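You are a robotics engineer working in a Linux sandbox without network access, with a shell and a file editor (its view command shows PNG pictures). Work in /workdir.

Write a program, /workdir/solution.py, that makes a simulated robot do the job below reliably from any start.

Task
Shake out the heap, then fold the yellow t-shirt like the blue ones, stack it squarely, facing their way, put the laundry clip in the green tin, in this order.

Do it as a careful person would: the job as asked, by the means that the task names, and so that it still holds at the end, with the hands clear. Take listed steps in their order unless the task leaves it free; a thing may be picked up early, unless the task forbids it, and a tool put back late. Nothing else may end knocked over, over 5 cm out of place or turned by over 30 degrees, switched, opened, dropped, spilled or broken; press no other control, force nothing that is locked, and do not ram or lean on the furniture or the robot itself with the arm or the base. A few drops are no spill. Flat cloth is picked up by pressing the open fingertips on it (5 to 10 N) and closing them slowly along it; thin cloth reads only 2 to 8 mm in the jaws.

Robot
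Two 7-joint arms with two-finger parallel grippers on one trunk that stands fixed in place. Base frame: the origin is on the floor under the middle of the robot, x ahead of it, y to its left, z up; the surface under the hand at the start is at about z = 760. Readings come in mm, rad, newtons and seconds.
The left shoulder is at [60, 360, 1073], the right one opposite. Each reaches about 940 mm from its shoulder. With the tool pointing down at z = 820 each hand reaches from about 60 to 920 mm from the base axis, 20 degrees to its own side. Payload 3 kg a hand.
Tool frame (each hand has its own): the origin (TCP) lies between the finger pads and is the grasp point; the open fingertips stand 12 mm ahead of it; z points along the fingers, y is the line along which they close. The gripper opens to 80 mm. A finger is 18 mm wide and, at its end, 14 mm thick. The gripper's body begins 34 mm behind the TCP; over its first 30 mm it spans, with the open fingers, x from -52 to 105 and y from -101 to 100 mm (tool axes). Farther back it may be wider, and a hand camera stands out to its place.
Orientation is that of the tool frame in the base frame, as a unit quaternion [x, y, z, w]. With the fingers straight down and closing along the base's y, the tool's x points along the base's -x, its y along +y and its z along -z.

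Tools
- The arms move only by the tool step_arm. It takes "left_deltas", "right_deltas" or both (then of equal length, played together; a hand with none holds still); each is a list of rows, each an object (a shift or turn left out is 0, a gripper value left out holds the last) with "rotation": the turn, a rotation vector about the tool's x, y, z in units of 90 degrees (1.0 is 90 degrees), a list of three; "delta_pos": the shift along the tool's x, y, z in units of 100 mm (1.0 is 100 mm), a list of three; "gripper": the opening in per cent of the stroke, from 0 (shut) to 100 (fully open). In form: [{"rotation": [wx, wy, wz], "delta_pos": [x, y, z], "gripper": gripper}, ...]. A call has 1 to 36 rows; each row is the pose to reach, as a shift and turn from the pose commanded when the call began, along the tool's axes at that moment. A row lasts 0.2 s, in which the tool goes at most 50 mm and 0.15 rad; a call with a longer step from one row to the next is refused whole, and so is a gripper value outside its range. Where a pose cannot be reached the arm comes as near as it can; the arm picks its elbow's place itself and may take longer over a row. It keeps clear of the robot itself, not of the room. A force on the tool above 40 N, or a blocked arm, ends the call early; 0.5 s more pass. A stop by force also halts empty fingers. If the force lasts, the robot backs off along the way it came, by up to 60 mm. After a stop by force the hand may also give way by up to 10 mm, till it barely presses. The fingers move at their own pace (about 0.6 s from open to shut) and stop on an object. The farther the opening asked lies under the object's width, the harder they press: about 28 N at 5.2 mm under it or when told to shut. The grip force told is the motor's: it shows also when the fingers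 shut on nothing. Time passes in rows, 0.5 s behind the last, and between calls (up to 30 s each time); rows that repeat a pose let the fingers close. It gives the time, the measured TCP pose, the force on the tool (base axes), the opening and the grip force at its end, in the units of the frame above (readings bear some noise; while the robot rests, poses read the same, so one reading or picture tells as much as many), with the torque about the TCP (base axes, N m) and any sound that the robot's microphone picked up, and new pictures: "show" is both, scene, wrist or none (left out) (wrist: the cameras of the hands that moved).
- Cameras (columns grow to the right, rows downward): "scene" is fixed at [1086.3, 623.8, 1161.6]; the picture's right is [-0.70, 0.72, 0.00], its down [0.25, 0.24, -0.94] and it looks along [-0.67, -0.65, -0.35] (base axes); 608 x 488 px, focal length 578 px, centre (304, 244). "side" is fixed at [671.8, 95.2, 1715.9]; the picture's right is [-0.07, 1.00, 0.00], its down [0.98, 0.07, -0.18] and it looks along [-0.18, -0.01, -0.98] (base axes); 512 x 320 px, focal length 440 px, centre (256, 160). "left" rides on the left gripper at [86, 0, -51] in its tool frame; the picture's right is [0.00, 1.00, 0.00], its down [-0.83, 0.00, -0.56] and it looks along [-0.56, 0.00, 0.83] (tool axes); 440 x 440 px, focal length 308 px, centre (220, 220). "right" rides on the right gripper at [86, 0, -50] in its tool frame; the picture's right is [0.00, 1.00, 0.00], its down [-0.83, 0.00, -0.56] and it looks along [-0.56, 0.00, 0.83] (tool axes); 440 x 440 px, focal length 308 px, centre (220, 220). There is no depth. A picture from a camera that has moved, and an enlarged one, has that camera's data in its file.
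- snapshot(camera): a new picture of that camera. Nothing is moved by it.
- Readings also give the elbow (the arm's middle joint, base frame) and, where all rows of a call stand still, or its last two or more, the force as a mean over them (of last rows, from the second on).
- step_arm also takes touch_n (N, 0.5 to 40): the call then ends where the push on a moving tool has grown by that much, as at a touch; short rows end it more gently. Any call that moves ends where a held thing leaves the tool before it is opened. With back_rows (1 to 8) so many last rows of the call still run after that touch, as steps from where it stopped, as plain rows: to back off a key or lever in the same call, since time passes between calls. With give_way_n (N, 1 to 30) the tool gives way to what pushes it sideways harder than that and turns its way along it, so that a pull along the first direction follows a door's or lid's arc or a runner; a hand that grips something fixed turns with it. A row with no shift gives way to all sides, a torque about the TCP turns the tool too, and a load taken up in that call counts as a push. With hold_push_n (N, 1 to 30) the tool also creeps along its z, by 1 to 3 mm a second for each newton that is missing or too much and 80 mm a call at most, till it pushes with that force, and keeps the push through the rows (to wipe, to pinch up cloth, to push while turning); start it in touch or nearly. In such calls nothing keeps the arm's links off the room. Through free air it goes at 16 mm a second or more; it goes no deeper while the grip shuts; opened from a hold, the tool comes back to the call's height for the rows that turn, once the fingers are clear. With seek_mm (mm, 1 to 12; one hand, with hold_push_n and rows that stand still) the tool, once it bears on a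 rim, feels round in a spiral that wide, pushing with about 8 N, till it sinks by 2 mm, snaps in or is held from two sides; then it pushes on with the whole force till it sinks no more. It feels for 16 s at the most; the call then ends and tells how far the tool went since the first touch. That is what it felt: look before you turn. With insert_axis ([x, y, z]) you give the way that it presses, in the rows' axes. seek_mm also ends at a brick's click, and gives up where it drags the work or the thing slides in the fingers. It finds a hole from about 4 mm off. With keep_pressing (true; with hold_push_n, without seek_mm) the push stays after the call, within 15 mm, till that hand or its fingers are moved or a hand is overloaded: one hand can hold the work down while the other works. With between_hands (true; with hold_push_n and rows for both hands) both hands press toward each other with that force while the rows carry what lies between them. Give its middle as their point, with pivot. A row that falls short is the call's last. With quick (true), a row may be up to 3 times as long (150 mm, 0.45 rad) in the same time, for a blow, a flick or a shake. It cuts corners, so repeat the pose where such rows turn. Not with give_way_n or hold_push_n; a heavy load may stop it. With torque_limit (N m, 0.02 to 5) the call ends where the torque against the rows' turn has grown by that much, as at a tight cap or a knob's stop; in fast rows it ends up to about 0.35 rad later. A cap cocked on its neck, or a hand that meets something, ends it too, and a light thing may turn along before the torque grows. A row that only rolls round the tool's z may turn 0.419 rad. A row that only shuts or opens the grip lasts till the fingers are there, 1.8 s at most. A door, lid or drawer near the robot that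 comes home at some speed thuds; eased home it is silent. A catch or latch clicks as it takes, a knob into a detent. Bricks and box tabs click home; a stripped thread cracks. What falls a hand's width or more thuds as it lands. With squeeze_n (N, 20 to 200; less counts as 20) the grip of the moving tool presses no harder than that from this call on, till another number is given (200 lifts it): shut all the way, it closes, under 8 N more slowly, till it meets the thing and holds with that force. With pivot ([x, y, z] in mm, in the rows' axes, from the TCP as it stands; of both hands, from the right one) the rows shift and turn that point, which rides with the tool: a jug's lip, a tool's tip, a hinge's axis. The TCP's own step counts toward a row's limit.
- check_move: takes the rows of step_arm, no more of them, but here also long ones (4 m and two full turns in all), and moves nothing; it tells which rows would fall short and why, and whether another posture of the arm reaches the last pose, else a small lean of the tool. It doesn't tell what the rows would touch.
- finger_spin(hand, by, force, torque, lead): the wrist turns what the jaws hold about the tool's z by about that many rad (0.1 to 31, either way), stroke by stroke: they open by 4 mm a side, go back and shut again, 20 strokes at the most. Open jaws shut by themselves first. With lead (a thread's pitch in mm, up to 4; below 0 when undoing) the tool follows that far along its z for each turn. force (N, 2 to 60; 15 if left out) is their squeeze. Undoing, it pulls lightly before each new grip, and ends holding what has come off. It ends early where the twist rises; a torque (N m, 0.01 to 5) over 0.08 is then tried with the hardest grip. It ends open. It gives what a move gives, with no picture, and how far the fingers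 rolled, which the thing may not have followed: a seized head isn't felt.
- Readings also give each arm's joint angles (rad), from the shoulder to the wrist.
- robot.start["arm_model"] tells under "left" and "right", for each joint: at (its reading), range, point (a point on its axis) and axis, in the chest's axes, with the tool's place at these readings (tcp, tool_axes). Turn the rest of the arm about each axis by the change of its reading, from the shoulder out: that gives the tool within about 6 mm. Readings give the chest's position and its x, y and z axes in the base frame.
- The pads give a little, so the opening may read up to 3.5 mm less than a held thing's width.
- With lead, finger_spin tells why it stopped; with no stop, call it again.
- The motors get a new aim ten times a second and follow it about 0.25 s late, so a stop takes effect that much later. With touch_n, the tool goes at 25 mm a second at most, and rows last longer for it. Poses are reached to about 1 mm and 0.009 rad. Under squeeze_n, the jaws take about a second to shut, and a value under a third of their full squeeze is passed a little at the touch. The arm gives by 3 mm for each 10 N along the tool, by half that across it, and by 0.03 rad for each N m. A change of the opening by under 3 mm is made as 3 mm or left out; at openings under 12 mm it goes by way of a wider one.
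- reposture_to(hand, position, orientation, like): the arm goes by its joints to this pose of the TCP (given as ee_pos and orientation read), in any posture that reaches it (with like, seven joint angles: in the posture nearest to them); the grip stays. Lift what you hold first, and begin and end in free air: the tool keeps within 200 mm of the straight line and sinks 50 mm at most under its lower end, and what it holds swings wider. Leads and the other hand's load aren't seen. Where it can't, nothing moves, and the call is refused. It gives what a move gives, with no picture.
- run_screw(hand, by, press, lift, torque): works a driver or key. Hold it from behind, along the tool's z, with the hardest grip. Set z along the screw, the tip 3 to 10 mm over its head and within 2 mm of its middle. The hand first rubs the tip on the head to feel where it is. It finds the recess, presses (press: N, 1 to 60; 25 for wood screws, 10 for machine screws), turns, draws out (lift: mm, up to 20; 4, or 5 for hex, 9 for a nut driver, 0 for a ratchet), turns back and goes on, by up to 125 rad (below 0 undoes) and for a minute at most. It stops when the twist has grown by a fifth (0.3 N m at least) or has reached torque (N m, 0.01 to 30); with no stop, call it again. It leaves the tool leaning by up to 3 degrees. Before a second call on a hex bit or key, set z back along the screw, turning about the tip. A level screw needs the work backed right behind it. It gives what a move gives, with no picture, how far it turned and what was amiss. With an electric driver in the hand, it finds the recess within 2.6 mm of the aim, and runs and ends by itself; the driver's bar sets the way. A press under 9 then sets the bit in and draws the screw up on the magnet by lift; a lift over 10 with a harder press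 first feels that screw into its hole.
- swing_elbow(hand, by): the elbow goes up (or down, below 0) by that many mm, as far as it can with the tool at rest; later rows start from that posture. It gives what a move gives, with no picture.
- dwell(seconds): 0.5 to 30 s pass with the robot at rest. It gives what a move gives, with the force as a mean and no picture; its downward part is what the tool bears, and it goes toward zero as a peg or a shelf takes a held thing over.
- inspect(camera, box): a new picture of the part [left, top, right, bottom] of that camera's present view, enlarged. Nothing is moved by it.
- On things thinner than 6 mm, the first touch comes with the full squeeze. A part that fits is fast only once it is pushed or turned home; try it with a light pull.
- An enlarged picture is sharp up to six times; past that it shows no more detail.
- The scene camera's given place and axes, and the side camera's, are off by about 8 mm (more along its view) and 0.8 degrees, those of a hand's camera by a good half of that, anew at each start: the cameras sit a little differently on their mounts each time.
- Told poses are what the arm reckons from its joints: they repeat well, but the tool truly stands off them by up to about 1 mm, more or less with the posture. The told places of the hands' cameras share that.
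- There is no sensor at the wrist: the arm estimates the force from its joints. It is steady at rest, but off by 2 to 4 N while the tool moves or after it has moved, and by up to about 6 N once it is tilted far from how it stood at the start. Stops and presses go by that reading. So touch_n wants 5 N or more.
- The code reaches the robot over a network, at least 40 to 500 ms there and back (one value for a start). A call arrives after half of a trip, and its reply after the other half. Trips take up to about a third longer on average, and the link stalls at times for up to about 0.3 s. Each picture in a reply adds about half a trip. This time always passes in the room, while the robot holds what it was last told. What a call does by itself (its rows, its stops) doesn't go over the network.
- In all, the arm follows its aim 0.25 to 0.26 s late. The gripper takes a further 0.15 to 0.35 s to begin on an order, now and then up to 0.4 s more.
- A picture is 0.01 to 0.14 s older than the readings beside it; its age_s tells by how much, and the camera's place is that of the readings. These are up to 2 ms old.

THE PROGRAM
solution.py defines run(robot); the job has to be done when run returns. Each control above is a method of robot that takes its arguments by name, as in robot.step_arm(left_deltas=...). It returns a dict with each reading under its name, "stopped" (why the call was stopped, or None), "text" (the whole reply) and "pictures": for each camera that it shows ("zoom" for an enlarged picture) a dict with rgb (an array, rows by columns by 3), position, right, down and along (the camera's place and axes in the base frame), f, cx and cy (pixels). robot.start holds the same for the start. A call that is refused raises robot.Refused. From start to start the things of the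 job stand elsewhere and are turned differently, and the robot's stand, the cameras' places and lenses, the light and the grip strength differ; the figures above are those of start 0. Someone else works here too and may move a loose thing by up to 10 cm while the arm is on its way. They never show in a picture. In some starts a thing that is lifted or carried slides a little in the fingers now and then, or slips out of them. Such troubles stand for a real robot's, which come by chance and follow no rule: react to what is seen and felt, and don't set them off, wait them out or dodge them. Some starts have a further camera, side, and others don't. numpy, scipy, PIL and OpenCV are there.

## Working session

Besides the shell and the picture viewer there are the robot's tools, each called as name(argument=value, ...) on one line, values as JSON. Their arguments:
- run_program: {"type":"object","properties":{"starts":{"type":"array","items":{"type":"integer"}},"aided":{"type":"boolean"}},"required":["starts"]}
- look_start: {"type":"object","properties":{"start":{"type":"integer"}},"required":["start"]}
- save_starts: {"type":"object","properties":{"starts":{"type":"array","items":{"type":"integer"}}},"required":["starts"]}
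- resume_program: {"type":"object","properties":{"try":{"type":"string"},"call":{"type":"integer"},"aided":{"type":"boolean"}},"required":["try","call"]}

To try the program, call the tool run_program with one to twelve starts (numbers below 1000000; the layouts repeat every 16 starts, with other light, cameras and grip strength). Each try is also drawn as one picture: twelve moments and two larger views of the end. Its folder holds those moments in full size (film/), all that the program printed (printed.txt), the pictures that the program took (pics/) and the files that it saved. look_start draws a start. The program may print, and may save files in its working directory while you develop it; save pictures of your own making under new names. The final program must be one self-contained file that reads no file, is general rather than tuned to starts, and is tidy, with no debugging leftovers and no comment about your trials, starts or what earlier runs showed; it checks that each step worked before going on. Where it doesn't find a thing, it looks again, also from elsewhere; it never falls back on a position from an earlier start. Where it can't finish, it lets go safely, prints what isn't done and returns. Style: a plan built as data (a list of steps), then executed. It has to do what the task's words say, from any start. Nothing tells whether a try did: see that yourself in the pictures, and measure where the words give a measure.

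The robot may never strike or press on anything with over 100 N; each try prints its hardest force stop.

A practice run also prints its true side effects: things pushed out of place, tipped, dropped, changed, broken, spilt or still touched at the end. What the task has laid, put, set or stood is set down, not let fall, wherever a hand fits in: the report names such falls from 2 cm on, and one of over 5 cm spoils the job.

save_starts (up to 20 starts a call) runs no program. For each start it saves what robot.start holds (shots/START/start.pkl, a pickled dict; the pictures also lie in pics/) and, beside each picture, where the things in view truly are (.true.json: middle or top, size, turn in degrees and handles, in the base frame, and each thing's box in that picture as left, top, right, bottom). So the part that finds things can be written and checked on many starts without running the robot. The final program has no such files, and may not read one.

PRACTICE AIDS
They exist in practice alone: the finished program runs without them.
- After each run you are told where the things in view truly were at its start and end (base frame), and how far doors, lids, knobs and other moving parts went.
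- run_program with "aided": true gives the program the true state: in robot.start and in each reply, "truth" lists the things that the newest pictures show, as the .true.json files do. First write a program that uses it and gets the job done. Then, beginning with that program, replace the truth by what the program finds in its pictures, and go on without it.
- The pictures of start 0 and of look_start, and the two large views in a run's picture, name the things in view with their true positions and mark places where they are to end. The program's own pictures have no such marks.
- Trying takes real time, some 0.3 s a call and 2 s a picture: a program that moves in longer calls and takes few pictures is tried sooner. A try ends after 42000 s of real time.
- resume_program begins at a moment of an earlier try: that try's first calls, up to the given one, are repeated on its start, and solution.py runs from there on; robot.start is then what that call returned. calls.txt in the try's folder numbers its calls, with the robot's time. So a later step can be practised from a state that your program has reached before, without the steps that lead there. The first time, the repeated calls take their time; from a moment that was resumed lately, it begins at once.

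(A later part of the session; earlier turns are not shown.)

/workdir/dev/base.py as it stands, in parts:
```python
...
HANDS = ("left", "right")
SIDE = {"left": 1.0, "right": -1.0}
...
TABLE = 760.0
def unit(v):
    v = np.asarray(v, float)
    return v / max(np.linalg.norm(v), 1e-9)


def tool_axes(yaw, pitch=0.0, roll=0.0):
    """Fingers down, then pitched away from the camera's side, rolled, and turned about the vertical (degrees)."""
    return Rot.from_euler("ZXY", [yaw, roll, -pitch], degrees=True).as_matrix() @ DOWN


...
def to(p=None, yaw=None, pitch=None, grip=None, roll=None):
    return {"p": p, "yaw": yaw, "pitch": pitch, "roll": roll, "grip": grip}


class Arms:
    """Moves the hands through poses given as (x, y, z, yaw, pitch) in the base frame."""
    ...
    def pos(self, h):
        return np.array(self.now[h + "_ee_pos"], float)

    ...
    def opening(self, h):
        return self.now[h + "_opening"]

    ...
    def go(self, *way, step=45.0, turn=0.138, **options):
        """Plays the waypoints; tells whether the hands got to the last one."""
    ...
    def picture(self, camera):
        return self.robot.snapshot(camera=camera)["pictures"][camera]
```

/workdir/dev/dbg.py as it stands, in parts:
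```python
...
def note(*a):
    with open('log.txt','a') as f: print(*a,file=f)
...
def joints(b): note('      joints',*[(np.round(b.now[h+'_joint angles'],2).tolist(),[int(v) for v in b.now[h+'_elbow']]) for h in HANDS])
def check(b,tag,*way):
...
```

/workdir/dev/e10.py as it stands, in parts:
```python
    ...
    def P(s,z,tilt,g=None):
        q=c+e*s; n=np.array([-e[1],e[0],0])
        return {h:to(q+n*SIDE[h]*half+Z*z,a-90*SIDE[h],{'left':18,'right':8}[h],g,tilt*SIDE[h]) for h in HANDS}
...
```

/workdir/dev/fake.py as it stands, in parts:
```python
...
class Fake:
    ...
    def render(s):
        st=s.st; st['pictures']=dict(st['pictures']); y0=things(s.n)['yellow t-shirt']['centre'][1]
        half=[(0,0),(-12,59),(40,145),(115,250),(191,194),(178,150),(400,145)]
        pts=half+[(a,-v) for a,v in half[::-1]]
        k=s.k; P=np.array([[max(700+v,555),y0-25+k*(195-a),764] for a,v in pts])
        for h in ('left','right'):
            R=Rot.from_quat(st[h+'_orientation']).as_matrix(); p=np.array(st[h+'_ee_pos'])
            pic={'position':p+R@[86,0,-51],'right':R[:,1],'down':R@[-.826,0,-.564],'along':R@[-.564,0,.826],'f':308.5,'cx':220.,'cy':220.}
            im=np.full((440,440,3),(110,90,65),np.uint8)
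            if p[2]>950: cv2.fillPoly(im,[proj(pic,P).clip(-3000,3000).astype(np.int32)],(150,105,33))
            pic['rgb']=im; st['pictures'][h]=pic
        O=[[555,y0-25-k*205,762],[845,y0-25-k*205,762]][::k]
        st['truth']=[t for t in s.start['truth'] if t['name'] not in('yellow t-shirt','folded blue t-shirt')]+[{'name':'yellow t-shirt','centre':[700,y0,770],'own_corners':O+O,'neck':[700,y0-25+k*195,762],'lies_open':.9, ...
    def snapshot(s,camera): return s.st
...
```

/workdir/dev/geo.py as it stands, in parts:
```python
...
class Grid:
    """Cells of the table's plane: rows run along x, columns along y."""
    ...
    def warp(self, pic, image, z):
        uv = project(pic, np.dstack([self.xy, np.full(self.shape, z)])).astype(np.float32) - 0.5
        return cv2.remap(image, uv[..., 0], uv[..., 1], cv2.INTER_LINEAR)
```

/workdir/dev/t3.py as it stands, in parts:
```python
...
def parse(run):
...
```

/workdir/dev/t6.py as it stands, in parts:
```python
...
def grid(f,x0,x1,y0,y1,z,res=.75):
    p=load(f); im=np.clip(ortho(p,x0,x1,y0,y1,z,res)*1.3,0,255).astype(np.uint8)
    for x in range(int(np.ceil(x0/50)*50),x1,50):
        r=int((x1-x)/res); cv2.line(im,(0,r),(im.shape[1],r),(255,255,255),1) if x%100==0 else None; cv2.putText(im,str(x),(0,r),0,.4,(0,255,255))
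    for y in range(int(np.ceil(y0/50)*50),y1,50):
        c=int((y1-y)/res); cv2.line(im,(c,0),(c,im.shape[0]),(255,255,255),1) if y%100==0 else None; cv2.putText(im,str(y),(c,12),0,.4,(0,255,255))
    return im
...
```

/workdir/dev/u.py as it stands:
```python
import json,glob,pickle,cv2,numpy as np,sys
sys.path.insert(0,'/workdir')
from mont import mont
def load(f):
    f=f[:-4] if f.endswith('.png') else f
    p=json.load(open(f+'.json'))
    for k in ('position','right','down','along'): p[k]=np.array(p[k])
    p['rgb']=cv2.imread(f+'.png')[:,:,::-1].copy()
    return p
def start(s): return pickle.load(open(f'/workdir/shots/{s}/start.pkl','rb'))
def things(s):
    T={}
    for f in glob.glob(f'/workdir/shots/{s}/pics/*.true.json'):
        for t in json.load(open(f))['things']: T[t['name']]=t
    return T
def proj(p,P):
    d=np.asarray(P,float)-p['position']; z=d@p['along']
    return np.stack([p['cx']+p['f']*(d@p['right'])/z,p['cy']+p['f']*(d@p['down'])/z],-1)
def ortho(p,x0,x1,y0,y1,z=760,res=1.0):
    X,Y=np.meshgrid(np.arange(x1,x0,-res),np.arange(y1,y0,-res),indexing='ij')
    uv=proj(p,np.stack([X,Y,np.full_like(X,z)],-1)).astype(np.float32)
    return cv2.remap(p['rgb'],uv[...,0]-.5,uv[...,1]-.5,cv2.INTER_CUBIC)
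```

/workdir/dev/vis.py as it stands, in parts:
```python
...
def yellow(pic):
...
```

View /workdir/pics/a.png

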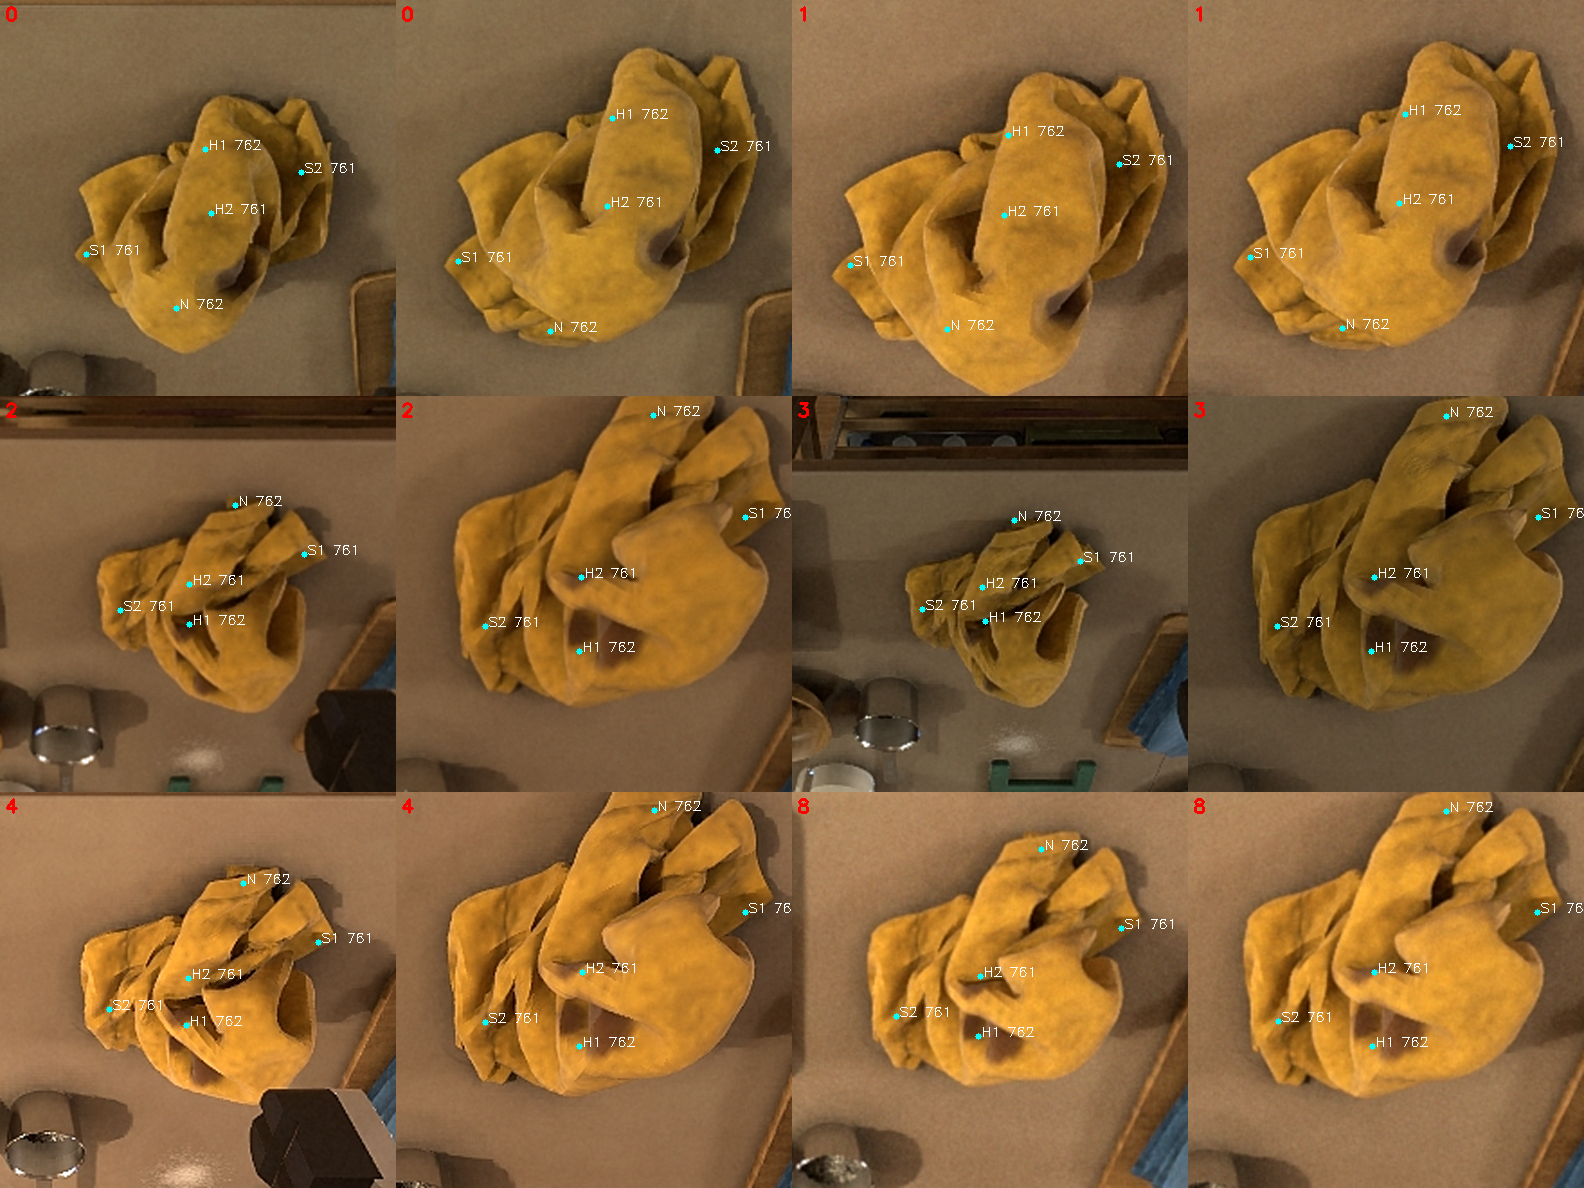

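```bash
cd /workdir/dev; cat > t8.py <<'E'
from t3 import *
for r in sorted(glob.glob('/workdir/runs/00[56]_start*')):
    s=int(r.split('start')[1]); P=parse(r); c=np.array(things(s)['yellow t-shirt']['centre']); c[2]=0
    var=1 if P[0]['neck'][0]>c[0] else -1
    i=[k for k,d in enumerate(P) if d['tag'].startswith('pinch')][0]; d=P[i]; h='L' if d['L'][2]<d['R'][2] else 'R'
    e=[x for x in P[i:] if x[h][2]>1150][0]
    print(r[-11:],var,h,((np.array(d[h])-c)*var)[:2],[int(np.linalg.norm(np.array(q)-e[h])) for q in e['own']+[e['neck']]])
    for d in P:
        if d['tag'] in('shaken','hang') and min(d['L'][2],d['R'][2])>1100 and 'own' in d:
            O=np.array(d['own']); dl=np.linalg.norm(O-d['L'],axis=1); dr=np.linalg.norm(O-d['R'],axis=1)
            if dl.argmin()>1 and dr.argmin()>1 and dl.min()<100 and dr.min()<100: print('    SS',d['t'],d['L'],d['R'],d['own'],d['neck'])
E
python3 t8.py
```

```text
/005_start0 1 L [-12.  70.] [298, 405, 354, 44, 150]
    SS 41.5 [601, 63, 1150] [599, -324, 1150] [[563, 68, 845], [548, -236, 839], [599, -343, 1145], [603, 75, 1104]] [631, -94, 1079]
/005_start1 1 L [-7. 75.] [292, 392, 329, 43, 145]
005_start10 1 R [ 41. -83.] [472, 320, 15, 457, 235]
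    SS 42.3 [599, 300, 1153] [598, -160, 1153] [[576, 302, 1084], [592, 176, 1102], [598, -166, 1138], [599, 286, 1137]] [544, 101, 1124]
005_start12 1 L [-11.  70.] [294, 396, 335, 48, 143]
    SS 70.7 [597, 145, 1205] [598, -206, 1204] [[603, 73, 1027], [571, -86, 901], [600, -226, 1194], [594, 150, 1155]] [592, 1, 1109]
/005_start2 -1 R [-3. 77.] [322, 443, 368, 60, 139]
/005_start3 -1 R [ 5. 73.] [291, 387, 324, 56, 134]
/005_start4 -1 L [  11. -112.] [554, 542, 567, 541, 539]
/005_start5 1 L [-8. 80.] [309, 428, 359, 44, 159]
/005_start8 -1 L [ 12. -98.] [514, 368, 15, 486, 251]
    SS 41.8 [598, 197, 1154] [598, -256, 1154] [[620, -229, 969], [583, -30, 888], [598, 191, 1139], [621, -261, 1109]] [637, -50, 1048]
/005_start9 -1 L [ 12. -94.] [505, 363, 15, 479, 243]
    SS 38.5 [598, 99, 1154] [599, -358, 1153] [[560, -353, 921], [591, -81, 867], [598, 96, 1139], [613, -361, 1113]] [643, -144, 1054]
/006_start0 1 R [53. 47.] [537, 539, 556, 539, 555]
/006_start1 1 L [-56.  64.] [256, 396, 372, 26, 197]
    SS 33.6 [520, 257, 1170] [521, -102, 1168] [[493, 108, 968], [508, -112, 1094], [535, -113, 1108], [519, 249, 1145]] [509, 110, 1018]
    SS 139.2 [522, 156, 1170] [521, 0, 1170] [[567, 62, 1103], [531, 5, 1108], [520, -21, 1149], [548, 138, 1120]] [519, 87, 1083]
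    SS 141.6 [520, 156, 1171] [520, 0, 1172] [[595, 109, 951], [528, 14, 1109], [520, -22, 1150], [546, 141, 1115]] [518, 90, 1082]
006_start10 1 L [-52.  73.] [270, 409, 378, 27, 191]
006_start11 -1 L [ 47. -67.] [448, 300, 35, 455, 252]
/006_start2 -1 L [ 51. -77.] [475, 322, 33, 449, 237]
    SS 43.7 [520, 291, 1169] [519, -155, 1170] [[457, -90, 877], [461, 197, 885], [525, 288, 1137], [529, -131, 1162]] [548, 42, 1094]
    SS 45.5 [518, 291, 1171] [518, -156, 1172] [[505, -85, 872], [502, 201, 882], [521, 288, 1139], [528, -132, 1165]] [533, 43, 1091]
/006_start3 -1 L [ 48. -71.] [448, 299, 33, 455, 246]
/006_start4 -1 L [ 53. -69.] [443, 294, 37, 448, 243]
/006_start5 1 L [-54.  59.] [260, 407, 384, 30, 204]
    SS 34.4 [520, 248, 1170] [522, -128, 1169] [[491, 98, 981], [507, -142, 1119], [522, -115, 1154], [518, 247, 1139]] [515, 89, 1023]
    SS 36.2 [520, 249, 1170] [521, -128, 1170] [[537, 94, 981], [516, -144, 1114], [521, -115, 1155], [518, 248, 1139]] [536, 90, 1022]
    SS 56.0 [520, 258, 1168] [520, -139, 1169] [[500, 96, 980], [521, -151, 1111], [520, -125, 1154], [521, 245, 1140]] [538, 97, 1043]
    SS 57.6 [518, 258, 1170] [519, -139, 1172] [[507, 95, 980], [516, -152, 1113], [519, -124, 1157], [520, 245, 1141]] [542, 96, 1045]
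/006_start6 1 R [40. 50.] [373, 469, 362, 129, 137]
/006_start7 -1 L [ 54. -67.] [443, 295, 45, 448, 251]
/006_start8 -1 L [ 52. -67.] [440, 290, 38, 444, 239]
/006_start9 -1 R [ 24. -72.] [201, 148, 350, 384, 383]
    SS 58.4 [520, 111, 1168] [520, -322, 1169] [[444, 37, 887], [476, -225, 844], [519, -346, 1163], [513, 106, 1138]] [491, -108, 1052]
    SS 60.9 [520, 110, 1171] [521, -321, 1170] [[520, 72, 873], [544, -228, 840], [520, -346, 1164], [515, 106, 1140]] [511, -109, 1048]
```

```bash
cd /workdir/dev; cat > e11.py <<'E'

EDGE=553.0
X,Y,Z=np.eye(3)
class Lost(Exception): pass
def flat(v): return np.array([v[0],v[1],0.])
def heading(deg): return np.array([np.cos(np.radians(deg)),np.sin(np.radians(deg)),0.])
class Job:
    def __init__(s,robot):
        s.b=Arms(robot); s.robot=robot; s.T={}
        s.k=k=int(robot.start['left_ee_pos'][0]*10)+int(robot.start['right_ee_pos'][0]*10)
        s.span=(400,430)[k%2]; s.sv=(105,130)[k//2%2]; s.diag=(0,45)[k//4%2]
        note('var',s.span,s.sv,s.diag)
        s.grid=Grid(480,1080,-520,700); s.learn()
    def learn(s):
        for t in s.b.now.get('truth') or []:
            s.T['low' if t['name']=='folded blue t-shirt' and t['centre'][2]<790 else t['name']]=t
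    def own(s):
        s.learn(); t=s.T['yellow t-shirt']; return np.array(t['own_corners']),np.array(t['neck'])
    def free(s,*way,**k): return s.b.go(*way,step=90,turn=.3,quick=True,**k)
    def look(s,y,x=670,tag='look',z=TABLE+4):
        b=s.b
        s.free({h:to(flat(b.aim[h])+Z*max(b.aim[h][2],900)) for h in HANDS},
               {h:to([x,y+SIDE[h]*165,1080],-90*SIDE[h],0,80,0) for h in HANDS},{'rows':1},show='wrist',tag=tag)
        s.learn()
        M=[s.grid.warp(b.now['pictures'][h],yellow(b.now['pictures'][h])*255,z)>127 for h in HANDS]
        return M[0]&M[1]
    def grasp_tip(s,h,mask,tip,gap):
        G=s.grid
        D=cv2.distanceTransform(mask.astype(np.uint8),cv2.DIST_L2,3)*G.cell
        C=G.xy[(np.linalg.norm(G.xy-tip[:2],axis=2)<70)&(D>0)]
        best=None
        for dev in range(-40,41,10):
            yaw=-90*SIDE[h]+dev
            c=tool_axes(yaw)[:2,1]*(gap/2+7)
            ok=np.minimum(G.at(D,C+c),G.at(D,C-c))
            cost=np.linalg.norm(C-tip[:2],axis=1)+6*np.maximum(0,7-ok)+abs(dev)*.15
            i=np.argmin(cost)
            if best is None or cost[i]<best[0]: best=(cost[i],C[i],yaw)
        note('grasp_tip',h,np.round(tip),best)
        return best[1:]
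    def pinch(s,P,gap,force=7,extra=0):
        b=s.b
        at=lambda z:{h:to([g[0][0],g[0][1],z],g[1],g[2],gap,0) for h,g in P.items()}
        if not s.free(at(TABLE+170),{**at(TABLE+70),'step':50},{**at(TABLE+21+extra),'step':25},tag='over'): raise Lost('blocked')
        b.go(*[{h:to(grip=g) for h in P} for g in (gap,gap,0)],hold_push_n=force,show='wrist',tag='pinched')
        s.holds(*P)
    def holds(s,*hs):
        for h in hs:
            if s.b.opening(h)<0.8: raise Lost(h+' is empty')
    def both(s,x,y,z,d,yaw=None,pitch=None,grip=None):
        return {h:to([x,y+SIDE[h]*d/2,z],None if yaw is None else -90*SIDE[h],pitch,grip) for h in HANDS}
    def shake(s,amp,n=2,**k):
        P={h:s.b.aim[h][:3].copy() for h in HANDS}
        s.b.go(*[{h:to(P[h]+np.array(amp)*q) for h in HANDS} for q in [1,0]*n+[0]],step=140,turn=.43,quick=True,tag='shaken',**k)
        s.holds(*HANDS)
    def sleeves(s):
        b=s.b; y0=s.y0=s.T['yellow t-shirt']['centre'][1]
        m=s.look(y0,700)
        t=s.T.get('shallow wicker basket'); s.rim=t['centre'][1]+112 if t else y0-250
        s.mid=y0-20; note('rim',s.rim)
        P=s.grid.xy[m]; best=max((np.ptp(P@heading(a)[:2]),a) for a in range(50,131,5)); u=heading(best[1])[:2]
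        s.pinch({h:(*s.grasp_tip(h,m,P[np.argmax(P@u*SIDE[h])],40),10) for h in HANDS},40,7,3)
        d=np.linalg.norm(b.pos('left')-b.pos('right'))
        b.go({h:to(b.aim[h][:3]+Z*130+Y*SIDE[h]*20) for h in HANDS},s.both(660,s.mid,1050,330,1,0),s.both(520,s.mid,1170,s.span),step=70,turn=.3,quick=True,tag='hang')
        s.shake((40,0,-70),3,show='both')
        s.trail(s.span,835,900,250)
    def trail(s,d,x,z,end):
        b=s.b; at=lambda x,z,d=d,g=None:s.both(x,s.mid,z,d,None,None,g)
        b.go({**at(495,z+60),'step':80},at(680,z-20),at(x,z),step=55,quick=True,tag='trail',show='both')
        b.go(at(x-10,820,end),at(x-10,820,end,45),{**at(x-10,900,end),'step':40},tag='let go')
    def hems(s):
        b=s.b; m=s.look(s.mid); O,N=s.own()
        H=sorted(O[:2],key=lambda p:-p[1]); w=flat(H[0]-H[1]); note('hem',np.linalg.norm(w))
        if np.linalg.norm(w)<200 or max(H[0][2],H[1][2])>790 or min(H[0][2],H[1][2])<750: raise Lost('hem not flat')
        w=unit(w); a=np.array([w[1],-w[0],0]); ang=np.degrees(np.arctan2(a[1],a[0]))
        P={h:(p+a*30-w*SIDE[h]*20,-90*SIDE[h]+ang,0) for h,p in zip(HANDS,H)}
        s.pinch(P,36)
        d=np.clip(np.linalg.norm(b.pos('left')-b.pos('right')),240,255)
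        b.go({h:to(b.aim[h][:3]+Z*100) for h in HANDS},s.both(620,s.mid,1100,d,1,0),s.both(500,s.mid,1210,d),step=70,turn=.3,quick=True,tag='hang')
        s.shake((40,0,-60),2,show='both')
        s.trail(d,865,930,d)
    def shoulders(s):
        b=s.b; m=s.look(s.mid); O,N=s.own()
        up=O[1][1]>O[0][1]; note('faceup',up)
        if not 555<N[0]<700 or N[2]>785: raise Lost('neck not flat')
        C=s.grid.xy[m]; P={}
        for h in HANDS:
            y=N[1]+SIDE[h]*s.sv; x=C[abs(C[:,1]-y)<6,0].min()
            P[h]=([max(x,N[0]+5)+30,y],-90*SIDE[h],0)
        note(P); s.pinch(P,36)
        d=2*s.sv
        b.go({h:to(b.aim[h][:3]+Z*100) for h in HANDS},s.both(620,s.mid,1100,d,1,0),s.both(560,s.mid,1220,d),step=70,turn=.3,quick=True,tag='hang')
        s.shake((30,0,-60),2,show='both')
        far='left' if up else 'right'
        yf=max(min(s.y0-80,-75),s.rim+25); xc=668; note('yf',yf)
        def pair(x,y,z,t=90,grip=None):
            r=-t*SIDE[far]; u=heading(90+r)*d/2
            return {h:to(np.array([x,y,z])+u*SIDE[h],-90*SIDE[h]+r,0 if h==far else 8*t/90,grip) for h in HANDS}
        turn=[pair(560+(xc-560)*k,s.mid+(yf+215-s.mid)*k,1220-60*k,90*k) for k in (.25,.5,.75,1)]
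        way=[pair(xc,yf+190,TABLE+355),pair(xc,yf+70,TABLE+255),pair(xc,yf+25,TABLE+185)]
        end=[pair(xc+s.diag,yf+90,TABLE+115),pair(xc+s.diag*.3,yf+155,TABLE+42),{**pair(xc,yf+170,TABLE+23),'step':12}]
        check(b,'fold',*turn,*way,*end)
        if not b.go(*turn,{'rows':2},step=45,turn=.14,show='both',tag='turned'): raise Lost('blocked')
        joints(b)
        b.go(*way,step=35,show='both',tag='apex')
        b.go(*end,step=30,show='both',tag='folded')
        b.go({h:to(grip=26) for h in HANDS},{**pair(xc,yf+182,TABLE+42),'step':12},pair(xc,yf+185,TABLE+130),tag='released')
        s.free({h:to(b.aim[h][:3]+Y*SIDE[h]*170+Z*80) for h in HANDS},tag='apart'); joints(b)
        s.yf=yf
    def cfold(s):
        b=s.b; m=s.look(s.yf+110,680,'half',TABLE+8); O,N=s.own(); C=s.grid.xy[m]; joints(b)
        fold=[C[abs(C[:,0]-N[0]-v)<8,1].min() for v in (-80,0,80)]; note('length',N[1]+12-np.array(fold))
        yl=N[1]-38; yr=fold[2]+26; d=yl-yr; x=N[0]+88; y=(yl+yr)/2; note('apart',d)
        xc,yc=690,s.yf+115
        def pair(x,y,z,t,grip=None):
            u=heading(90-t)*d/2; k=t/90
            return {h:to(np.array([x,y,z])+u*SIDE[h],-90*SIDE[h]-t,p0[h]+(p1[h]-p0[h])*k,grip) for h in HANDS}
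        p1={'left':0,'right':0}
        for q in (5,10,15,20,25):
            p0={'left':q,'right':q}
            if check(b,f'down {q}',pair(x,y,930,0),pair(x,y,775,0),pair(x-60,y,1150,0)): break
        s.pinch({h:(t['p'],t['yaw'],t['pitch']) for h,t in pair(x,y,0,0).items()},60,10,6)
        xm=xc-114+26+d/2
        b.go(pair(x,y,810,0),pair(x-80,y,1000,0),pair(x-100,y,1160,0),step=45,tag='hang')
        s.shake((0,0,-50),1,show='both')
        for q in (15,22,30,38):
            p1={'left':3,'right':q}
            turn=[pair(x-100+(xm-x+100)*k,y+(yc-90-y)*k,1160-30*k,90*k) for k in (.25,.5,.75,1)]
            way=[pair(xm,yc-60,TABLE+320,90),pair(xm,yc+65,TABLE+220,90),pair(xm,yc+75,TABLE+175,90)]
            end=[pair(xm,yc-72,TABLE+40,90),{**pair(xm,yc-88,TABLE+28,90),'step':12}]
            if check(b,f'lay {q}',*turn,*way,*end): break
        b.go(*turn,{'rows':2},step=35,show='both',tag='turned'); joints(b)
        b.go(*way,step=30,show='both',tag='apex')
        b.go(*end,step=30,show='both',tag='laid')
        b.go({h:to(grip=28) for h in HANDS},{**pair(xm,yc-100,TABLE+48,90),'step':12},pair(xm,yc-105,TABLE+140,90),tag='released')
        s.free({h:to(b.aim[h][:3]+Y*SIDE[h]*170+Z*80) for h in HANDS},tag='apart')
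        s.look(yc,690,'packet',TABLE+15); b.picture('scene'); note(s.T['yellow t-shirt'])
def run(robot):
    s=Job(robot)
    try:
        s.sleeves(); s.hems(); s.shoulders(); s.cfold()
    except Lost as e: note('LOST',e)
E
cd ..; ./mk.sh base.py vis.py geo.py dbg.py e11.py
cd dev; python3 - <<'E'
from u import *
for n in range(16):
    r=start(n); k=int(r['left_ee_pos'][0]*10)+int(r['right_ee_pos'][0]*10); T=things(n)
    t=T['yellow t-shirt']
    print(n,k%2,k//2%2,k//4%2,t['centre'],int(t['neck'][0]>t['centre'][0]),list(r['pictures']))
E
sed -i "s/O=\[\[555,y0-25-k\*205,762\],\[845,y0-25-k\*205,762\]\]\[::k\]/O=[[590,y0-160,762],[590,y0+120,762]][::k]/; s/'neck':\[700,y0-25+k\*195,762\]/'neck':[650,y0-25 if s.calls<24 else min(y0+130,135),762]/" fake.py; python3 fake.py 0 1 4; tail -30 /tmp/fk/log.txt | grep -v own
```

```text
built
0 1 0 1 [707.0, -97.0, 793.0] 1 ['scene', 'right', 'left', 'side']
1 1 0 0 [707.0, 103.0, 793.0] 1 ['scene', 'right', 'left', 'side']
2 1 1 1 [703.0, 97.0, 793.0] 0 ['scene', 'right', 'left', 'side']
3 0 1 0 [703.0, 97.0, 793.0] 0 ['scene', 'right', 'left', 'side']
4 0 0 1 [703.0, 147.0, 793.0] 0 ['scene', 'right', 'left', 'side']
5 1 0 1 [707.0, 103.0, 793.0] 1 ['scene', 'right', 'left', 'side']
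6 1 0 1 [707.0, -97.0, 793.0] 1 ['scene', 'right', 'left', 'side']
7 1 0 1 [703.0, 97.0, 793.0] 0 ['scene', 'right', 'left', 'side']
8 1 0 1 [703.0, -3.0, 793.0] 0 ['scene', 'right', 'left', 'side']
9 1 1 1 [703.0, -103.0, 793.0] 0 ['scene', 'right', 'left', 'side']
10 0 0 1 [707.0, 103.0, 793.0] 1 ['scene', 'right', 'left', 'side']
11 0 0 0 [703.0, -3.0, 793.0] 0 ['scene', 'right', 'left', 'side']
12 0 0 1 [707.0, 3.0, 793.0] 1 ['scene', 'right', 'left', 'side']
13 0 0 0 [703.0, 97.0, 793.0] 0 ['scene', 'right', 'left', 'side']
14 1 0 1 [703.0, -3.0, 793.0] 0 ['scene', 'right', 'left', 'side']
15 1 1 0 [707.0, -97.0, 793.0] 1 ['scene', 'right', 'left', 'side']
far 30 left [ 875. -133. 1132.]
far 30 left [ 887. -152. 1130.]
far 30 left [ 887. -152. 1130.]
far 30 left [ 887. -152. 1130.]
far 31 left [ 887. -137. 1105.]
far 31 left [ 887. -122. 1080.]
far 31 left [ 887. -101. 1063.]
far 32 left [887. -50. 877.]
far 32 left [887. -71. 858.]
far 32 left [887. -92. 839.]
far 32 left [ 887. -113.  819.]
far 32 left [ 887. -134.  800.]
far 32 left [ 887. -142.  794.]
far 32 left [ 887. -150.  788.]
far 33 left [ 887. -150.  788.]
far 33 left [ 887. -156.  798.]
far 33 left [ 887. -162.  808.]
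far 33 left [ 887. -164.  839.]
far 33 left [ 887. -165.  869.]
far 33 left [ 887. -167.  900.]
far 34 left [ 887. -110.  927.]
0 calls 35 time 78.10000000000001
1 calls 35 time 75.7
far 2 right [914.  42. 930.]
far 2 right [914.  42. 880.]
far 2 right [914.  42. 830.]
far 2 right [914.  42. 807.]
far 2 right [914.  42. 784.]
far 3 right [914.  42. 784.]
far 3 right [914.  42. 784.]
far 3 right [914.  42. 784.]
far 4 right [914.  32. 849.]
far 4 right [914.  22. 914.]
4 calls 35 time 77.3
      joints ([-0.36, -0.55, -0.02, 2.48, -0.01, 1.21, -0.37], [-28, 329, 1386]) ([0.62, 0.03, 0.09, 2.01, -0.0, 1.11, 0.71], [130, -301, 1387])
half      t=55.7 real=1 L [680, 200, 1080] 80.0 [0, 0, 0] R [680, -130, 1080] 80.0 [0, 0, 0] 
      joints ([-0.36, -0.55, -0.02, 2.48, -0.01, 1.21, -0.37], [-28, 329, 1386]) ([0.62, 0.03, 0.09, 2.01, -0.0, 1.11, 0.71], [130, -301, 1387])
length [189. 227. 223.]
apart 147.0
over      t=57.8 real=1 L [738, 97, 787] 60.0 [0, 0, 0] R [738, -50, 787] 60.0 [0, 0, 0] 
pinched   t=59.1 real=1 L [738, 97, 787] 5 [0, 0, 0] R [738, -50, 787] 5 [0, 0, 0] 
hang      t=61.8 real=1 L [638, 97, 1160] 5 [0, 0, 0] R [638, -50, 1160] 5 [0, 0, 0] 
shaken    t=63.1 real=1 L [638, 97, 1160] 5 [0, 0, 0] R [638, -50, 1160] 5 [0, 0, 0] 
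CHECK lay 15 16 every row is in reach
turned    t=66.6 real=1 L [749, -50, 1130] 5 [0, 0, 0] R [602, -50, 1130] 5 [0, 0, 0] 
      joints ([-0.36, -0.55, -0.02, 2.48, -0.01, 1.21, -0.37], [-28, 329, 1386]) ([0.62, 0.03, 0.09, 2.01, -0.0, 1.11, 0.71], [130, -301, 1387])
apex      t=69.3 real=1 L [749, 115, 935] 5 [0, 0, 0] R [602, 115, 935] 5 [0, 0, 0] 
laid      t=71.8 real=1 L [749, -48, 788] 5 [0, 0, 0] R [602, -48, 788] 5 [0, 0, 0] 
released  t=73.7 real=1 L [749, -65, 900] 28.0 [0, 0, 0] R [602, -65, 900] 28.0 [0, 0, 0] 
apart     t=75.0 real=1 L [749, 105, 980] 28.0 [0, 0, 0] R [602, -235, 980] 28.0 [0, 0, 0] 
packet    t=77.3 real=1 L [690, 205, 1080] 80.0 [0, 0, 0] R [690, -125, 1080] 80.0 [0, 0, 0] 
```

run_program(starts=[0,1,2,3,4,8,9,10,11,12,15], aided=true)

```text
start 0: the program ran to its end; ended at 47 s after 17 calls; force stops 1, the hardest at 69 N; side effects: child tee is still touched; picture: runs/015_start0/film.png
truly, at the start (base frame, mm): yellow t-shirt middle [707.0, -97.0, 793.0], its own corners (two of the hem, then the upper outer ends) [[645.0, -97.0, 762.0], [700.0, -90.0, 761.0], [739.0, -191.0, 761.0], [664.0, -25.0, 761.0]], the middle of its top edge [796.0, -117.0, 762.0], 19% lying open; laundry clip middle [623.0, 158.0, 768.0], turned 70.0 degrees; tee tin top [616.0, 305.0, 764.0], turned -84.0 degrees; green tin middle [616.0, 305.0, 775.0], turned -84.0 degrees
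truly, at the end (base frame, mm): yellow t-shirt middle [743.0, -120.0, 767.0], its own corners (two of the hem, then the upper outer ends) [[827.0, 10.0, 766.0], [790.0, -276.0, 773.0], [625.0, -318.0, 772.0], [652.0, 35.0, 779.0]], the middle of its top edge [577.0, -92.0, 762.0], 69% lying open; laundry clip middle [623.0, 158.0, 768.0], turned 70.0 degrees; tee tin top [616.0, 305.0, 764.0], turned -84.0 degrees; shallow wicker basket middle [695.0, -467.0, 790.0], turned -93.0 degrees; folded blue t-shirt middle [866.0, 181.0, 795.0], turned -75.0 degrees; folded blue t-shirt middle [880.0, 182.0, 774.0], turned -78.0 degrees; flat wooden tray middle [874.0, 179.0, 764.0], turned -76.0 degrees; green tin middle [616.0, 305.0, 775.0], turned -84.0 degrees; nut bowl middle [910.0, -380.0, 781.0], turned 0.0 degrees

start 1: the program ran to its end; ended at 25 s after 9 calls; force stops 1, the hardest at 52 N; side effects: child tee is still touched; picture: runs/015_start1/film.png
truly, at the start (base frame, mm): yellow t-shirt middle [707.0, 103.0, 793.0], its own corners (two of the hem, then the upper outer ends) [[645.0, 103.0, 762.0], [700.0, 110.0, 761.0], [739.0, 9.0, 761.0], [664.0, 175.0, 761.0]], the middle of its top edge [796.0, 83.0, 762.0], 19% lying open; laundry clip middle [634.0, 349.0, 768.0], turned 124.0 degrees; tee tin top [623.0, 522.0, 764.0], turned -101.0 degrees; shallow wicker basket middle [684.0, -263.0, 790.0], turned -92.0 degrees; green tin middle [623.0, 522.0, 775.0], turned -101.0 degrees; cup of rice middle [940.0, -30.0, 786.0], turned 0.0 degrees; walnut middle [898.0, -159.0, 783.0], turned -150.0 degrees; walnut middle [898.0, -201.0, 783.0], turned -30.0 degrees; nut bowl middle [910.0, -180.0, 781.0], turned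 0.0 degrees; folded blue t-shirt middle [823.0, 384.0, 795.0], turned -87.0 degrees; walnut middle [934.0, -180.0, 783.0], turned 90.0 degrees
truly, at the end (base frame, mm): yellow t-shirt middle [798.0, 114.0, 774.0], its own corners (two of the hem, then the upper outer ends) [[640.0, 275.0, 763.0], [661.0, -48.0, 766.0], [820.0, -92.0, 764.0], [826.0, 240.0, 786.0]], the middle of its top edge [824.0, 117.0, 762.0], 51% lying open; laundry clip middle [634.0, 349.0, 768.0], turned 124.0 degrees; tee tin top [623.0, 522.0, 764.0], turned -101.0 degrees; folded blue t-shirt middle [823.0, 384.0, 795.0], turned -87.0 degrees; folded blue t-shirt middle [836.0, 378.0, 774.0], turned -89.0 degrees; flat wooden tray middle [830.0, 381.0, 764.0], turned -88.0 degrees; cup of rice middle [941.0, -30.0, 786.0], turned 0.0 degrees; shallow wicker basket middle [684.0, -263.0, 790.0], turned -92.0 degrees; walnut middle [898.0, -159.0, 783.0], turned -150.0 degrees; green tin middle [623.0, 522.0, 775.0], turned -101.0 degrees; nut bowl middle [910.0, -180.0, 781.0], turned 0.0 degrees; walnut middle [898.0, -201.0, 783.0], turned -30.0 degrees; walnut middle [934.0, -180.0, 783.0], turned 90.0 degrees; cream jug middle [1100.0, -120.0, 832.0], turned -160.0 degrees; nutcracker middle [985.0, -350.0, 799.0], turned -90.0 degrees

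start 2: the program ran to its end; ended at 17 s after 5 calls; force stops 0; side effects: child tee is still touched; picture: runs/015_start2/film.png
truly, at the start (base frame, mm): yellow t-shirt middle [703.0, 97.0, 793.0], its own corners (two of the hem, then the upper outer ends) [[765.0, 97.0, 762.0], [710.0, 90.0, 761.0], [671.0, 191.0, 761.0], [746.0, 25.0, 761.0]], the middle of its top edge [614.0, 117.0, 762.0], 20% lying open; laundry clip middle [600.0, 375.0, 768.0], turned 159.0 degrees; tee tin top [632.0, 501.0, 764.0], turned -82.0 degrees; green tin middle [632.0, 501.0, 775.0], turned -82.0 degrees
truly, at the end (base frame, mm): yellow t-shirt middle [518.0, 285.0, 913.0], its own corners (two of the hem, then the upper outer ends) [[496.0, 253.0, 693.0], [456.0, 270.0, 862.0], [535.0, 302.0, 1138.0], [525.0, 268.0, 697.0]], the middle of its top edge [569.0, 218.0, 936.0], 10% lying open; laundry clip middle [600.0, 375.0, 768.0], turned 160.0 degrees; tee tin top [632.0, 501.0, 764.0], turned -82.0 degrees; shallow wicker basket middle [689.0, -286.0, 790.0], turned -87.0 degrees

start 3: the program ran to its end; ended at 64 s after 21 calls; force stops 0; side effects: child tee is still touched; picture: runs/015_start3/film.png
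truly, at the start (base frame, mm): yellow t-shirt middle [703.0, 97.0, 793.0], its own corners (two of the hem, then the upper outer ends) [[765.0, 97.0, 762.0], [710.0, 90.0, 761.0], [671.0, 191.0, 761.0], [746.0, 25.0, 761.0]], the middle of its top edge [614.0, 117.0, 762.0], 20% lying open; laundry clip middle [633.0, 417.0, 768.0], turned -175.0 degrees; tee tin top [644.0, 549.0, 764.0], turned -97.0 degrees; green tin middle [644.0, 549.0, 775.0], turned -97.0 degrees
truly, at the end (base frame, mm): yellow t-shirt middle [657.0, 131.0, 1004.0], its own corners (two of the hem, then the upper outer ends) [[552.0, 53.0, 792.0], [804.0, 141.0, 783.0], [845.0, 136.0, 1073.0], [469.0, 100.0, 1069.0]], the middle of its top edge [650.0, 160.0, 1115.0], 15% lying open; laundry clip middle [633.0, 417.0, 768.0], turned -175.0 degrees; tee tin top [644.0, 549.0, 764.0], turned -97.0 degrees; folded blue t-shirt middle [880.0, 388.0, 795.0], turned -95.0 degrees; cup of rice middle [963.0, -23.0, 786.0], turned 3.0 degrees
truly, parts that move: nutcracker lever turns from -7 (shut) to 100 (open) degrees: 100 at the start, 100 to 100 on the way, 100 at the end

start 4: the program ran to its end; ended at 56 s after 21 calls; force stops 0; side effects: child tee is still touched; picture: runs/015_start4/film.png
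truly, at the start (base frame, mm): yellow t-shirt middle [703.0, 147.0, 793.0], its own corners (two of the hem, then the upper outer ends) [[765.0, 147.0, 762.0], [710.0, 140.0, 761.0], [671.0, 241.0, 761.0], [746.0, 75.0, 761.0]], the middle of its top edge [614.0, 167.0, 762.0], 20% lying open; laundry clip middle [599.0, 377.0, 768.0], turned 18.0 degrees; tee tin top [625.0, 527.0, 764.0], turned -99.0 degrees; green tin middle [625.0, 527.0, 775.0], turned -99.0 degrees; shallow wicker basket middle [681.0, -227.0, 790.0], turned -90.0 degrees
truly, at the end (base frame, mm): yellow t-shirt middle [653.0, 140.0, 1004.0], its own corners (two of the hem, then the upper outer ends) [[531.0, 75.0, 789.0], [740.0, 152.0, 793.0], [795.0, 221.0, 1068.0], [500.0, 71.0, 1050.0]], the middle of its top edge [643.0, 165.0, 1115.0], 15% lying open; laundry clip middle [599.0, 377.0, 768.0], turned 18.0 degrees; tee tin top [625.0, 527.0, 764.0], turned -99.0 degrees
truly, parts that move: nutcracker lever turns from -7 (shut) to 100 (open) degrees: 100 at the start, 100 to 100 on the way, 100 at the end

start 8: the program ran to its end; ended at 63 s after 19 calls; force stops 0; side effects: child tee is still touched; picture: runs/015_start8/film.png
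truly, at the start (base frame, mm): yellow t-shirt middle [703.0, -3.0, 793.0], its own corners (two of the hem, then the upper outer ends) [[765.0, -3.0, 762.0], [710.0, -10.0, 761.0], [671.0, 91.0, 761.0], [746.0, -75.0, 761.0]], the middle of its top edge [614.0, 17.0, 762.0], 20% lying open; laundry clip middle [635.0, 252.0, 768.0], turned -72.0 degrees; tee tin top [620.0, 398.0, 764.0], turned -93.0 degrees; green tin middle [620.0, 398.0, 775.0], turned -93.0 degrees; shallow wicker basket middle [686.0, -345.0, 790.0], turned -91.0 degrees; folded blue t-shirt middle [836.0, 279.0, 795.0], turned -92.0 degrees
truly, at the end (base frame, mm): yellow t-shirt middle [695.0, 7.0, 799.0], its own corners (two of the hem, then the upper outer ends) [[800.0, -149.0, 769.0], [744.0, 142.0, 765.0], [598.0, 140.0, 824.0], [583.0, -159.0, 763.0]], the middle of its top edge [582.0, 66.0, 832.0], 50% lying open; laundry clip middle [635.0, 252.0, 768.0], turned -72.0 degrees; tee tin top [620.0, 398.0, 764.0], turned -93.0 degrees; shallow wicker basket middle [686.0, -345.0, 790.0], turned -91.0 degrees; folded blue t-shirt middle [836.0, 279.0, 795.0], turned -92.0 degrees; folded blue t-shirt middle [846.0, 268.0, 774.0], turned -95.0 degrees; flat wooden tray middle [843.0, 275.0, 764.0], turned -93.0 degrees; walnut middle [898.0, -259.0, 783.0], turned -150.0 degrees; green tin middle [620.0, 398.0, 775.0], turned -93.0 degrees; cup of rice middle [966.0, -128.0, 786.0], turned -1.0 degrees; walnut middle [898.0, -301.0, 783.0], turned -30.0 degrees; nut bowl middle [910.0, -280.0, 781.0], turned 0.0 degrees; walnut middle [934.0, -280.0, 783.0], turned 90.0 degrees

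start 9: the program ran to its end; ended at 65 s after 21 calls; force stops 1, the hardest at 52 N; side effects: child tee is still touched; picture: runs/015_start9/film.png
truly, at the start (base frame, mm): yellow t-shirt middle [703.0, -103.0, 793.0], its own corners (two of the hem, then the upper outer ends) [[765.0, -103.0, 762.0], [710.0, -110.0, 761.0], [671.0, -9.0, 761.0], [746.0, -175.0, 761.0]], the middle of its top edge [614.0, -83.0, 762.0], 20% lying open; laundry clip middle [600.0, 187.0, 768.0], turned -81.0 degrees; tee tin top [621.0, 321.0, 764.0], turned -96.0 degrees; green tin middle [621.0, 321.0, 775.0], turned -96.0 degrees; cup of rice middle [940.0, -230.0, 786.0], turned 0.0 degrees; walnut middle [898.0, -359.0, 783.0], turned -150.0 degrees; shallow wicker basket middle [694.0, -465.0, 790.0], turned -87.0 degrees; nut bowl middle [910.0, -380.0, 781.0], turned 0.0 degrees; walnut middle [898.0, -401.0, 783.0], turned -30.0 degrees; walnut middle [934.0, -380.0, 783.0], turned 90.0 degrees
truly, at the end (base frame, mm): yellow t-shirt middle [665.0, 13.0, 1012.0], its own corners (two of the hem, then the upper outer ends) [[549.0, -48.0, 797.0], [815.0, 10.0, 794.0], [870.0, -6.0, 1091.0], [477.0, 18.0, 1071.0]], the middle of its top edge [663.0, 48.0, 1110.0], 15% lying open; laundry clip middle [600.0, 187.0, 768.0], turned -81.0 degrees; tee tin top [621.0, 321.0, 764.0], turned -96.0 degrees; folded blue t-shirt middle [826.0, 220.0, 795.0], turned -92.0 degrees; folded blue t-shirt middle [836.0, 209.0, 774.0], turned -95.0 degrees; flat wooden tray middle [833.0, 216.0, 764.0], turned -94.0 degrees

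start 10: the program ran to its end; ended at 49 s after 17 calls; force stops 1, the hardest at 70 N; side effects: child tee is still touched; picture: runs/015_start10/film.png
truly, at the start (base frame, mm): yellow t-shirt middle [707.0, 103.0, 793.0], its own corners (two of the hem, then the upper outer ends) [[645.0, 103.0, 762.0], [700.0, 110.0, 761.0], [739.0, 9.0, 761.0], [664.0, 175.0, 761.0]], the middle of its top edge [796.0, 83.0, 762.0], 19% lying open; laundry clip middle [642.0, 338.0, 768.0], turned -153.0 degrees; tee tin top [630.0, 487.0, 764.0], turned -84.0 degrees; green tin middle [630.0, 487.0, 775.0], turned -84.0 degrees
truly, at the end (base frame, mm): yellow t-shirt middle [736.0, 82.0, 767.0], its own corners (two of the hem, then the upper outer ends) [[822.0, 238.0, 768.0], [845.0, -58.0, 765.0], [626.0, -99.0, 782.0], [620.0, 303.0, 767.0]], the middle of its top edge [561.0, 80.0, 762.0], 75% lying open; laundry clip middle [642.0, 338.0, 768.0], turned -153.0 degrees; tee tin top [630.0, 487.0, 764.0], turned -84.0 degrees; shallow wicker basket middle [691.0, -242.0, 790.0], turned -85.0 degrees; green tin middle [630.0, 487.0, 775.0], turned -84.0 degrees; walnut middle [898.0, -159.0, 783.0], turned -150.0 degrees; cup of rice middle [957.0, -27.0, 786.0], turned 0.0 degrees; folded blue t-shirt middle [878.0, 379.0, 795.0], turned -89.0 degrees; folded blue t-shirt middle [889.0, 371.0, 774.0], turned -91.0 degrees; flat wooden tray middle [885.0, 376.0, 764.0], turned -90.0 degrees; walnut middle [898.0, -201.0, 783.0], turned -30.0 degrees; nut bowl middle [910.0, -180.0, 781.0], turned 0.0 degrees; walnut middle [934.0, -180.0, 783.0], turned 90.0 degrees

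start 11: the program ran to its end; ended at 52 s after 21 calls; force stops 0; side effects: child tee is still touched; picture: runs/015_start11/film.png
truly, at the start (base frame, mm): yellow t-shirt middle [703.0, -3.0, 793.0], its own corners (two of the hem, then the upper outer ends) [[765.0, -3.0, 762.0], [710.0, -10.0, 761.0], [671.0, 91.0, 761.0], [746.0, -75.0, 761.0]], the middle of its top edge [614.0, 17.0, 762.0], 20% lying open; laundry clip middle [649.0, 250.0, 768.0], turned -60.0 degrees; tee tin top [636.0, 411.0, 764.0], turned -86.0 degrees; green tin middle [636.0, 411.0, 775.0], turned -86.0 degrees; shallow wicker basket middle [700.0, -382.0, 790.0], turned -90.0 degrees
truly, at the end (base frame, mm): yellow t-shirt middle [660.0, 106.0, 995.0], its own corners (two of the hem, then the upper outer ends) [[520.0, 52.0, 785.0], [765.0, 85.0, 781.0], [822.0, 146.0, 1054.0], [511.0, 60.0, 1045.0]], the middle of its top edge [656.0, 138.0, 1116.0], 16% lying open; laundry clip middle [649.0, 250.0, 768.0], turned -60.0 degrees; tee tin top [636.0, 411.0, 764.0], turned -86.0 degrees; folded blue t-shirt middle [834.0, 318.0, 795.0], turned -84.0 degrees; folded blue t-shirt middle [848.0, 315.0, 774.0], turned -87.0 degrees; flat wooden tray middle [841.0, 316.0, 764.0], turned -86.0 degrees

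start 12: the program ran to its end; ended at 42 s after 15 calls; force stops 0; side effects: none; picture: runs/015_start12/film.png
truly, at the start (base frame, mm): yellow t-shirt middle [707.0, 3.0, 793.0], its own corners (two of the hem, then the upper outer ends) [[645.0, 3.0, 762.0], [700.0, 10.0, 761.0], [739.0, -91.0, 761.0], [664.0, 75.0, 761.0]], the middle of its top edge [796.0, -17.0, 762.0], 19% lying open; laundry clip middle [620.0, 243.0, 768.0], turned 95.0 degrees; tee tin top [629.0, 415.0, 764.0], turned -94.0 degrees; green tin middle [629.0, 415.0, 775.0], turned -94.0 degrees
truly, at the end (base frame, mm): yellow t-shirt middle [742.0, -20.0, 767.0], its own corners (two of the hem, then the upper outer ends) [[846.0, 138.0, 773.0], [840.0, -166.0, 766.0], [628.0, -238.0, 770.0], [667.0, 136.0, 790.0]], the middle of its top edge [555.0, -20.0, 762.0], 76% lying open; laundry clip middle [620.0, 243.0, 768.0], turned 95.0 degrees; tee tin top [629.0, 415.0, 764.0], turned -94.0 degrees; folded blue t-shirt middle [837.0, 264.0, 795.0], turned -89.0 degrees; shallow wicker basket middle [688.0, -389.0, 790.0], turned -88.0 degrees; folded blue t-shirt middle [848.0, 256.0, 774.0], turned -91.0 degrees; flat wooden tray middle [844.0, 261.0, 764.0], turned -90.0 degrees; walnut middle [898.0, -259.0, 783.0], turned -150.0 degrees; walnut middle [898.0, -301.0, 783.0], turned -30.0 degrees; nut bowl middle [910.0, -280.0, 781.0], turned 0.0 degrees; cup of rice middle [974.0, -121.0, 786.0], turned 1.0 degrees; green tin middle [629.0, 415.0, 775.0], turned -94.0 degrees

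start 15: the program ran to its end; ended at 59 s after 21 calls; force stops 0; side effects: child tee is still touched; picture: runs/015_start15/film.png
truly, at the start (base frame, mm): yellow t-shirt middle [707.0, -97.0, 793.0], its own corners (two of the hem, then the upper outer ends) [[645.0, -97.0, 762.0], [700.0, -90.0, 761.0], [739.0, -191.0, 761.0], [664.0, -25.0, 761.0]], the middle of its top edge [796.0, -117.0, 762.0], 19% lying open; laundry clip middle [600.0, 171.0, 768.0], turned -88.0 degrees; tee tin top [671.0, 296.0, 764.0], turned -100.0 degrees; green tin middle [671.0, 296.0, 775.0], turned -100.0 degrees; cup of rice middle [940.0, -230.0, 786.0], turned 0.0 degrees; walnut middle [898.0, -359.0, 783.0], turned -150.0 degrees; shallow wicker basket middle [682.0, -474.0, 790.0], turned -92.0 degrees; nut bowl middle [910.0, -380.0, 781.0], turned 0.0 degrees; walnut middle [898.0, -401.0, 783.0], turned -30.0 degrees; walnut middle [934.0, -380.0, 783.0], turned 90.0 degrees
truly, at the end (base frame, mm): yellow t-shirt middle [655.0, 25.0, 1003.0], its own corners (two of the hem, then the upper outer ends) [[509.0, 35.0, 787.0], [806.0, 11.0, 789.0], [855.0, 14.0, 1072.0], [524.0, 84.0, 1103.0]], the middle of its top edge [659.0, -6.0, 1105.0], 16% lying open; laundry clip middle [600.0, 171.0, 768.0], turned -88.0 degrees; tee tin top [671.0, 296.0, 764.0], turned -100.0 degrees; folded blue t-shirt middle [880.0, 170.0, 795.0], turned -81.0 degrees; folded blue t-shirt middle [893.0, 170.0, 774.0], turned -83.0 degrees; flat wooden tray middle [887.0, 168.0, 764.0], turned -82.0 degrees
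```

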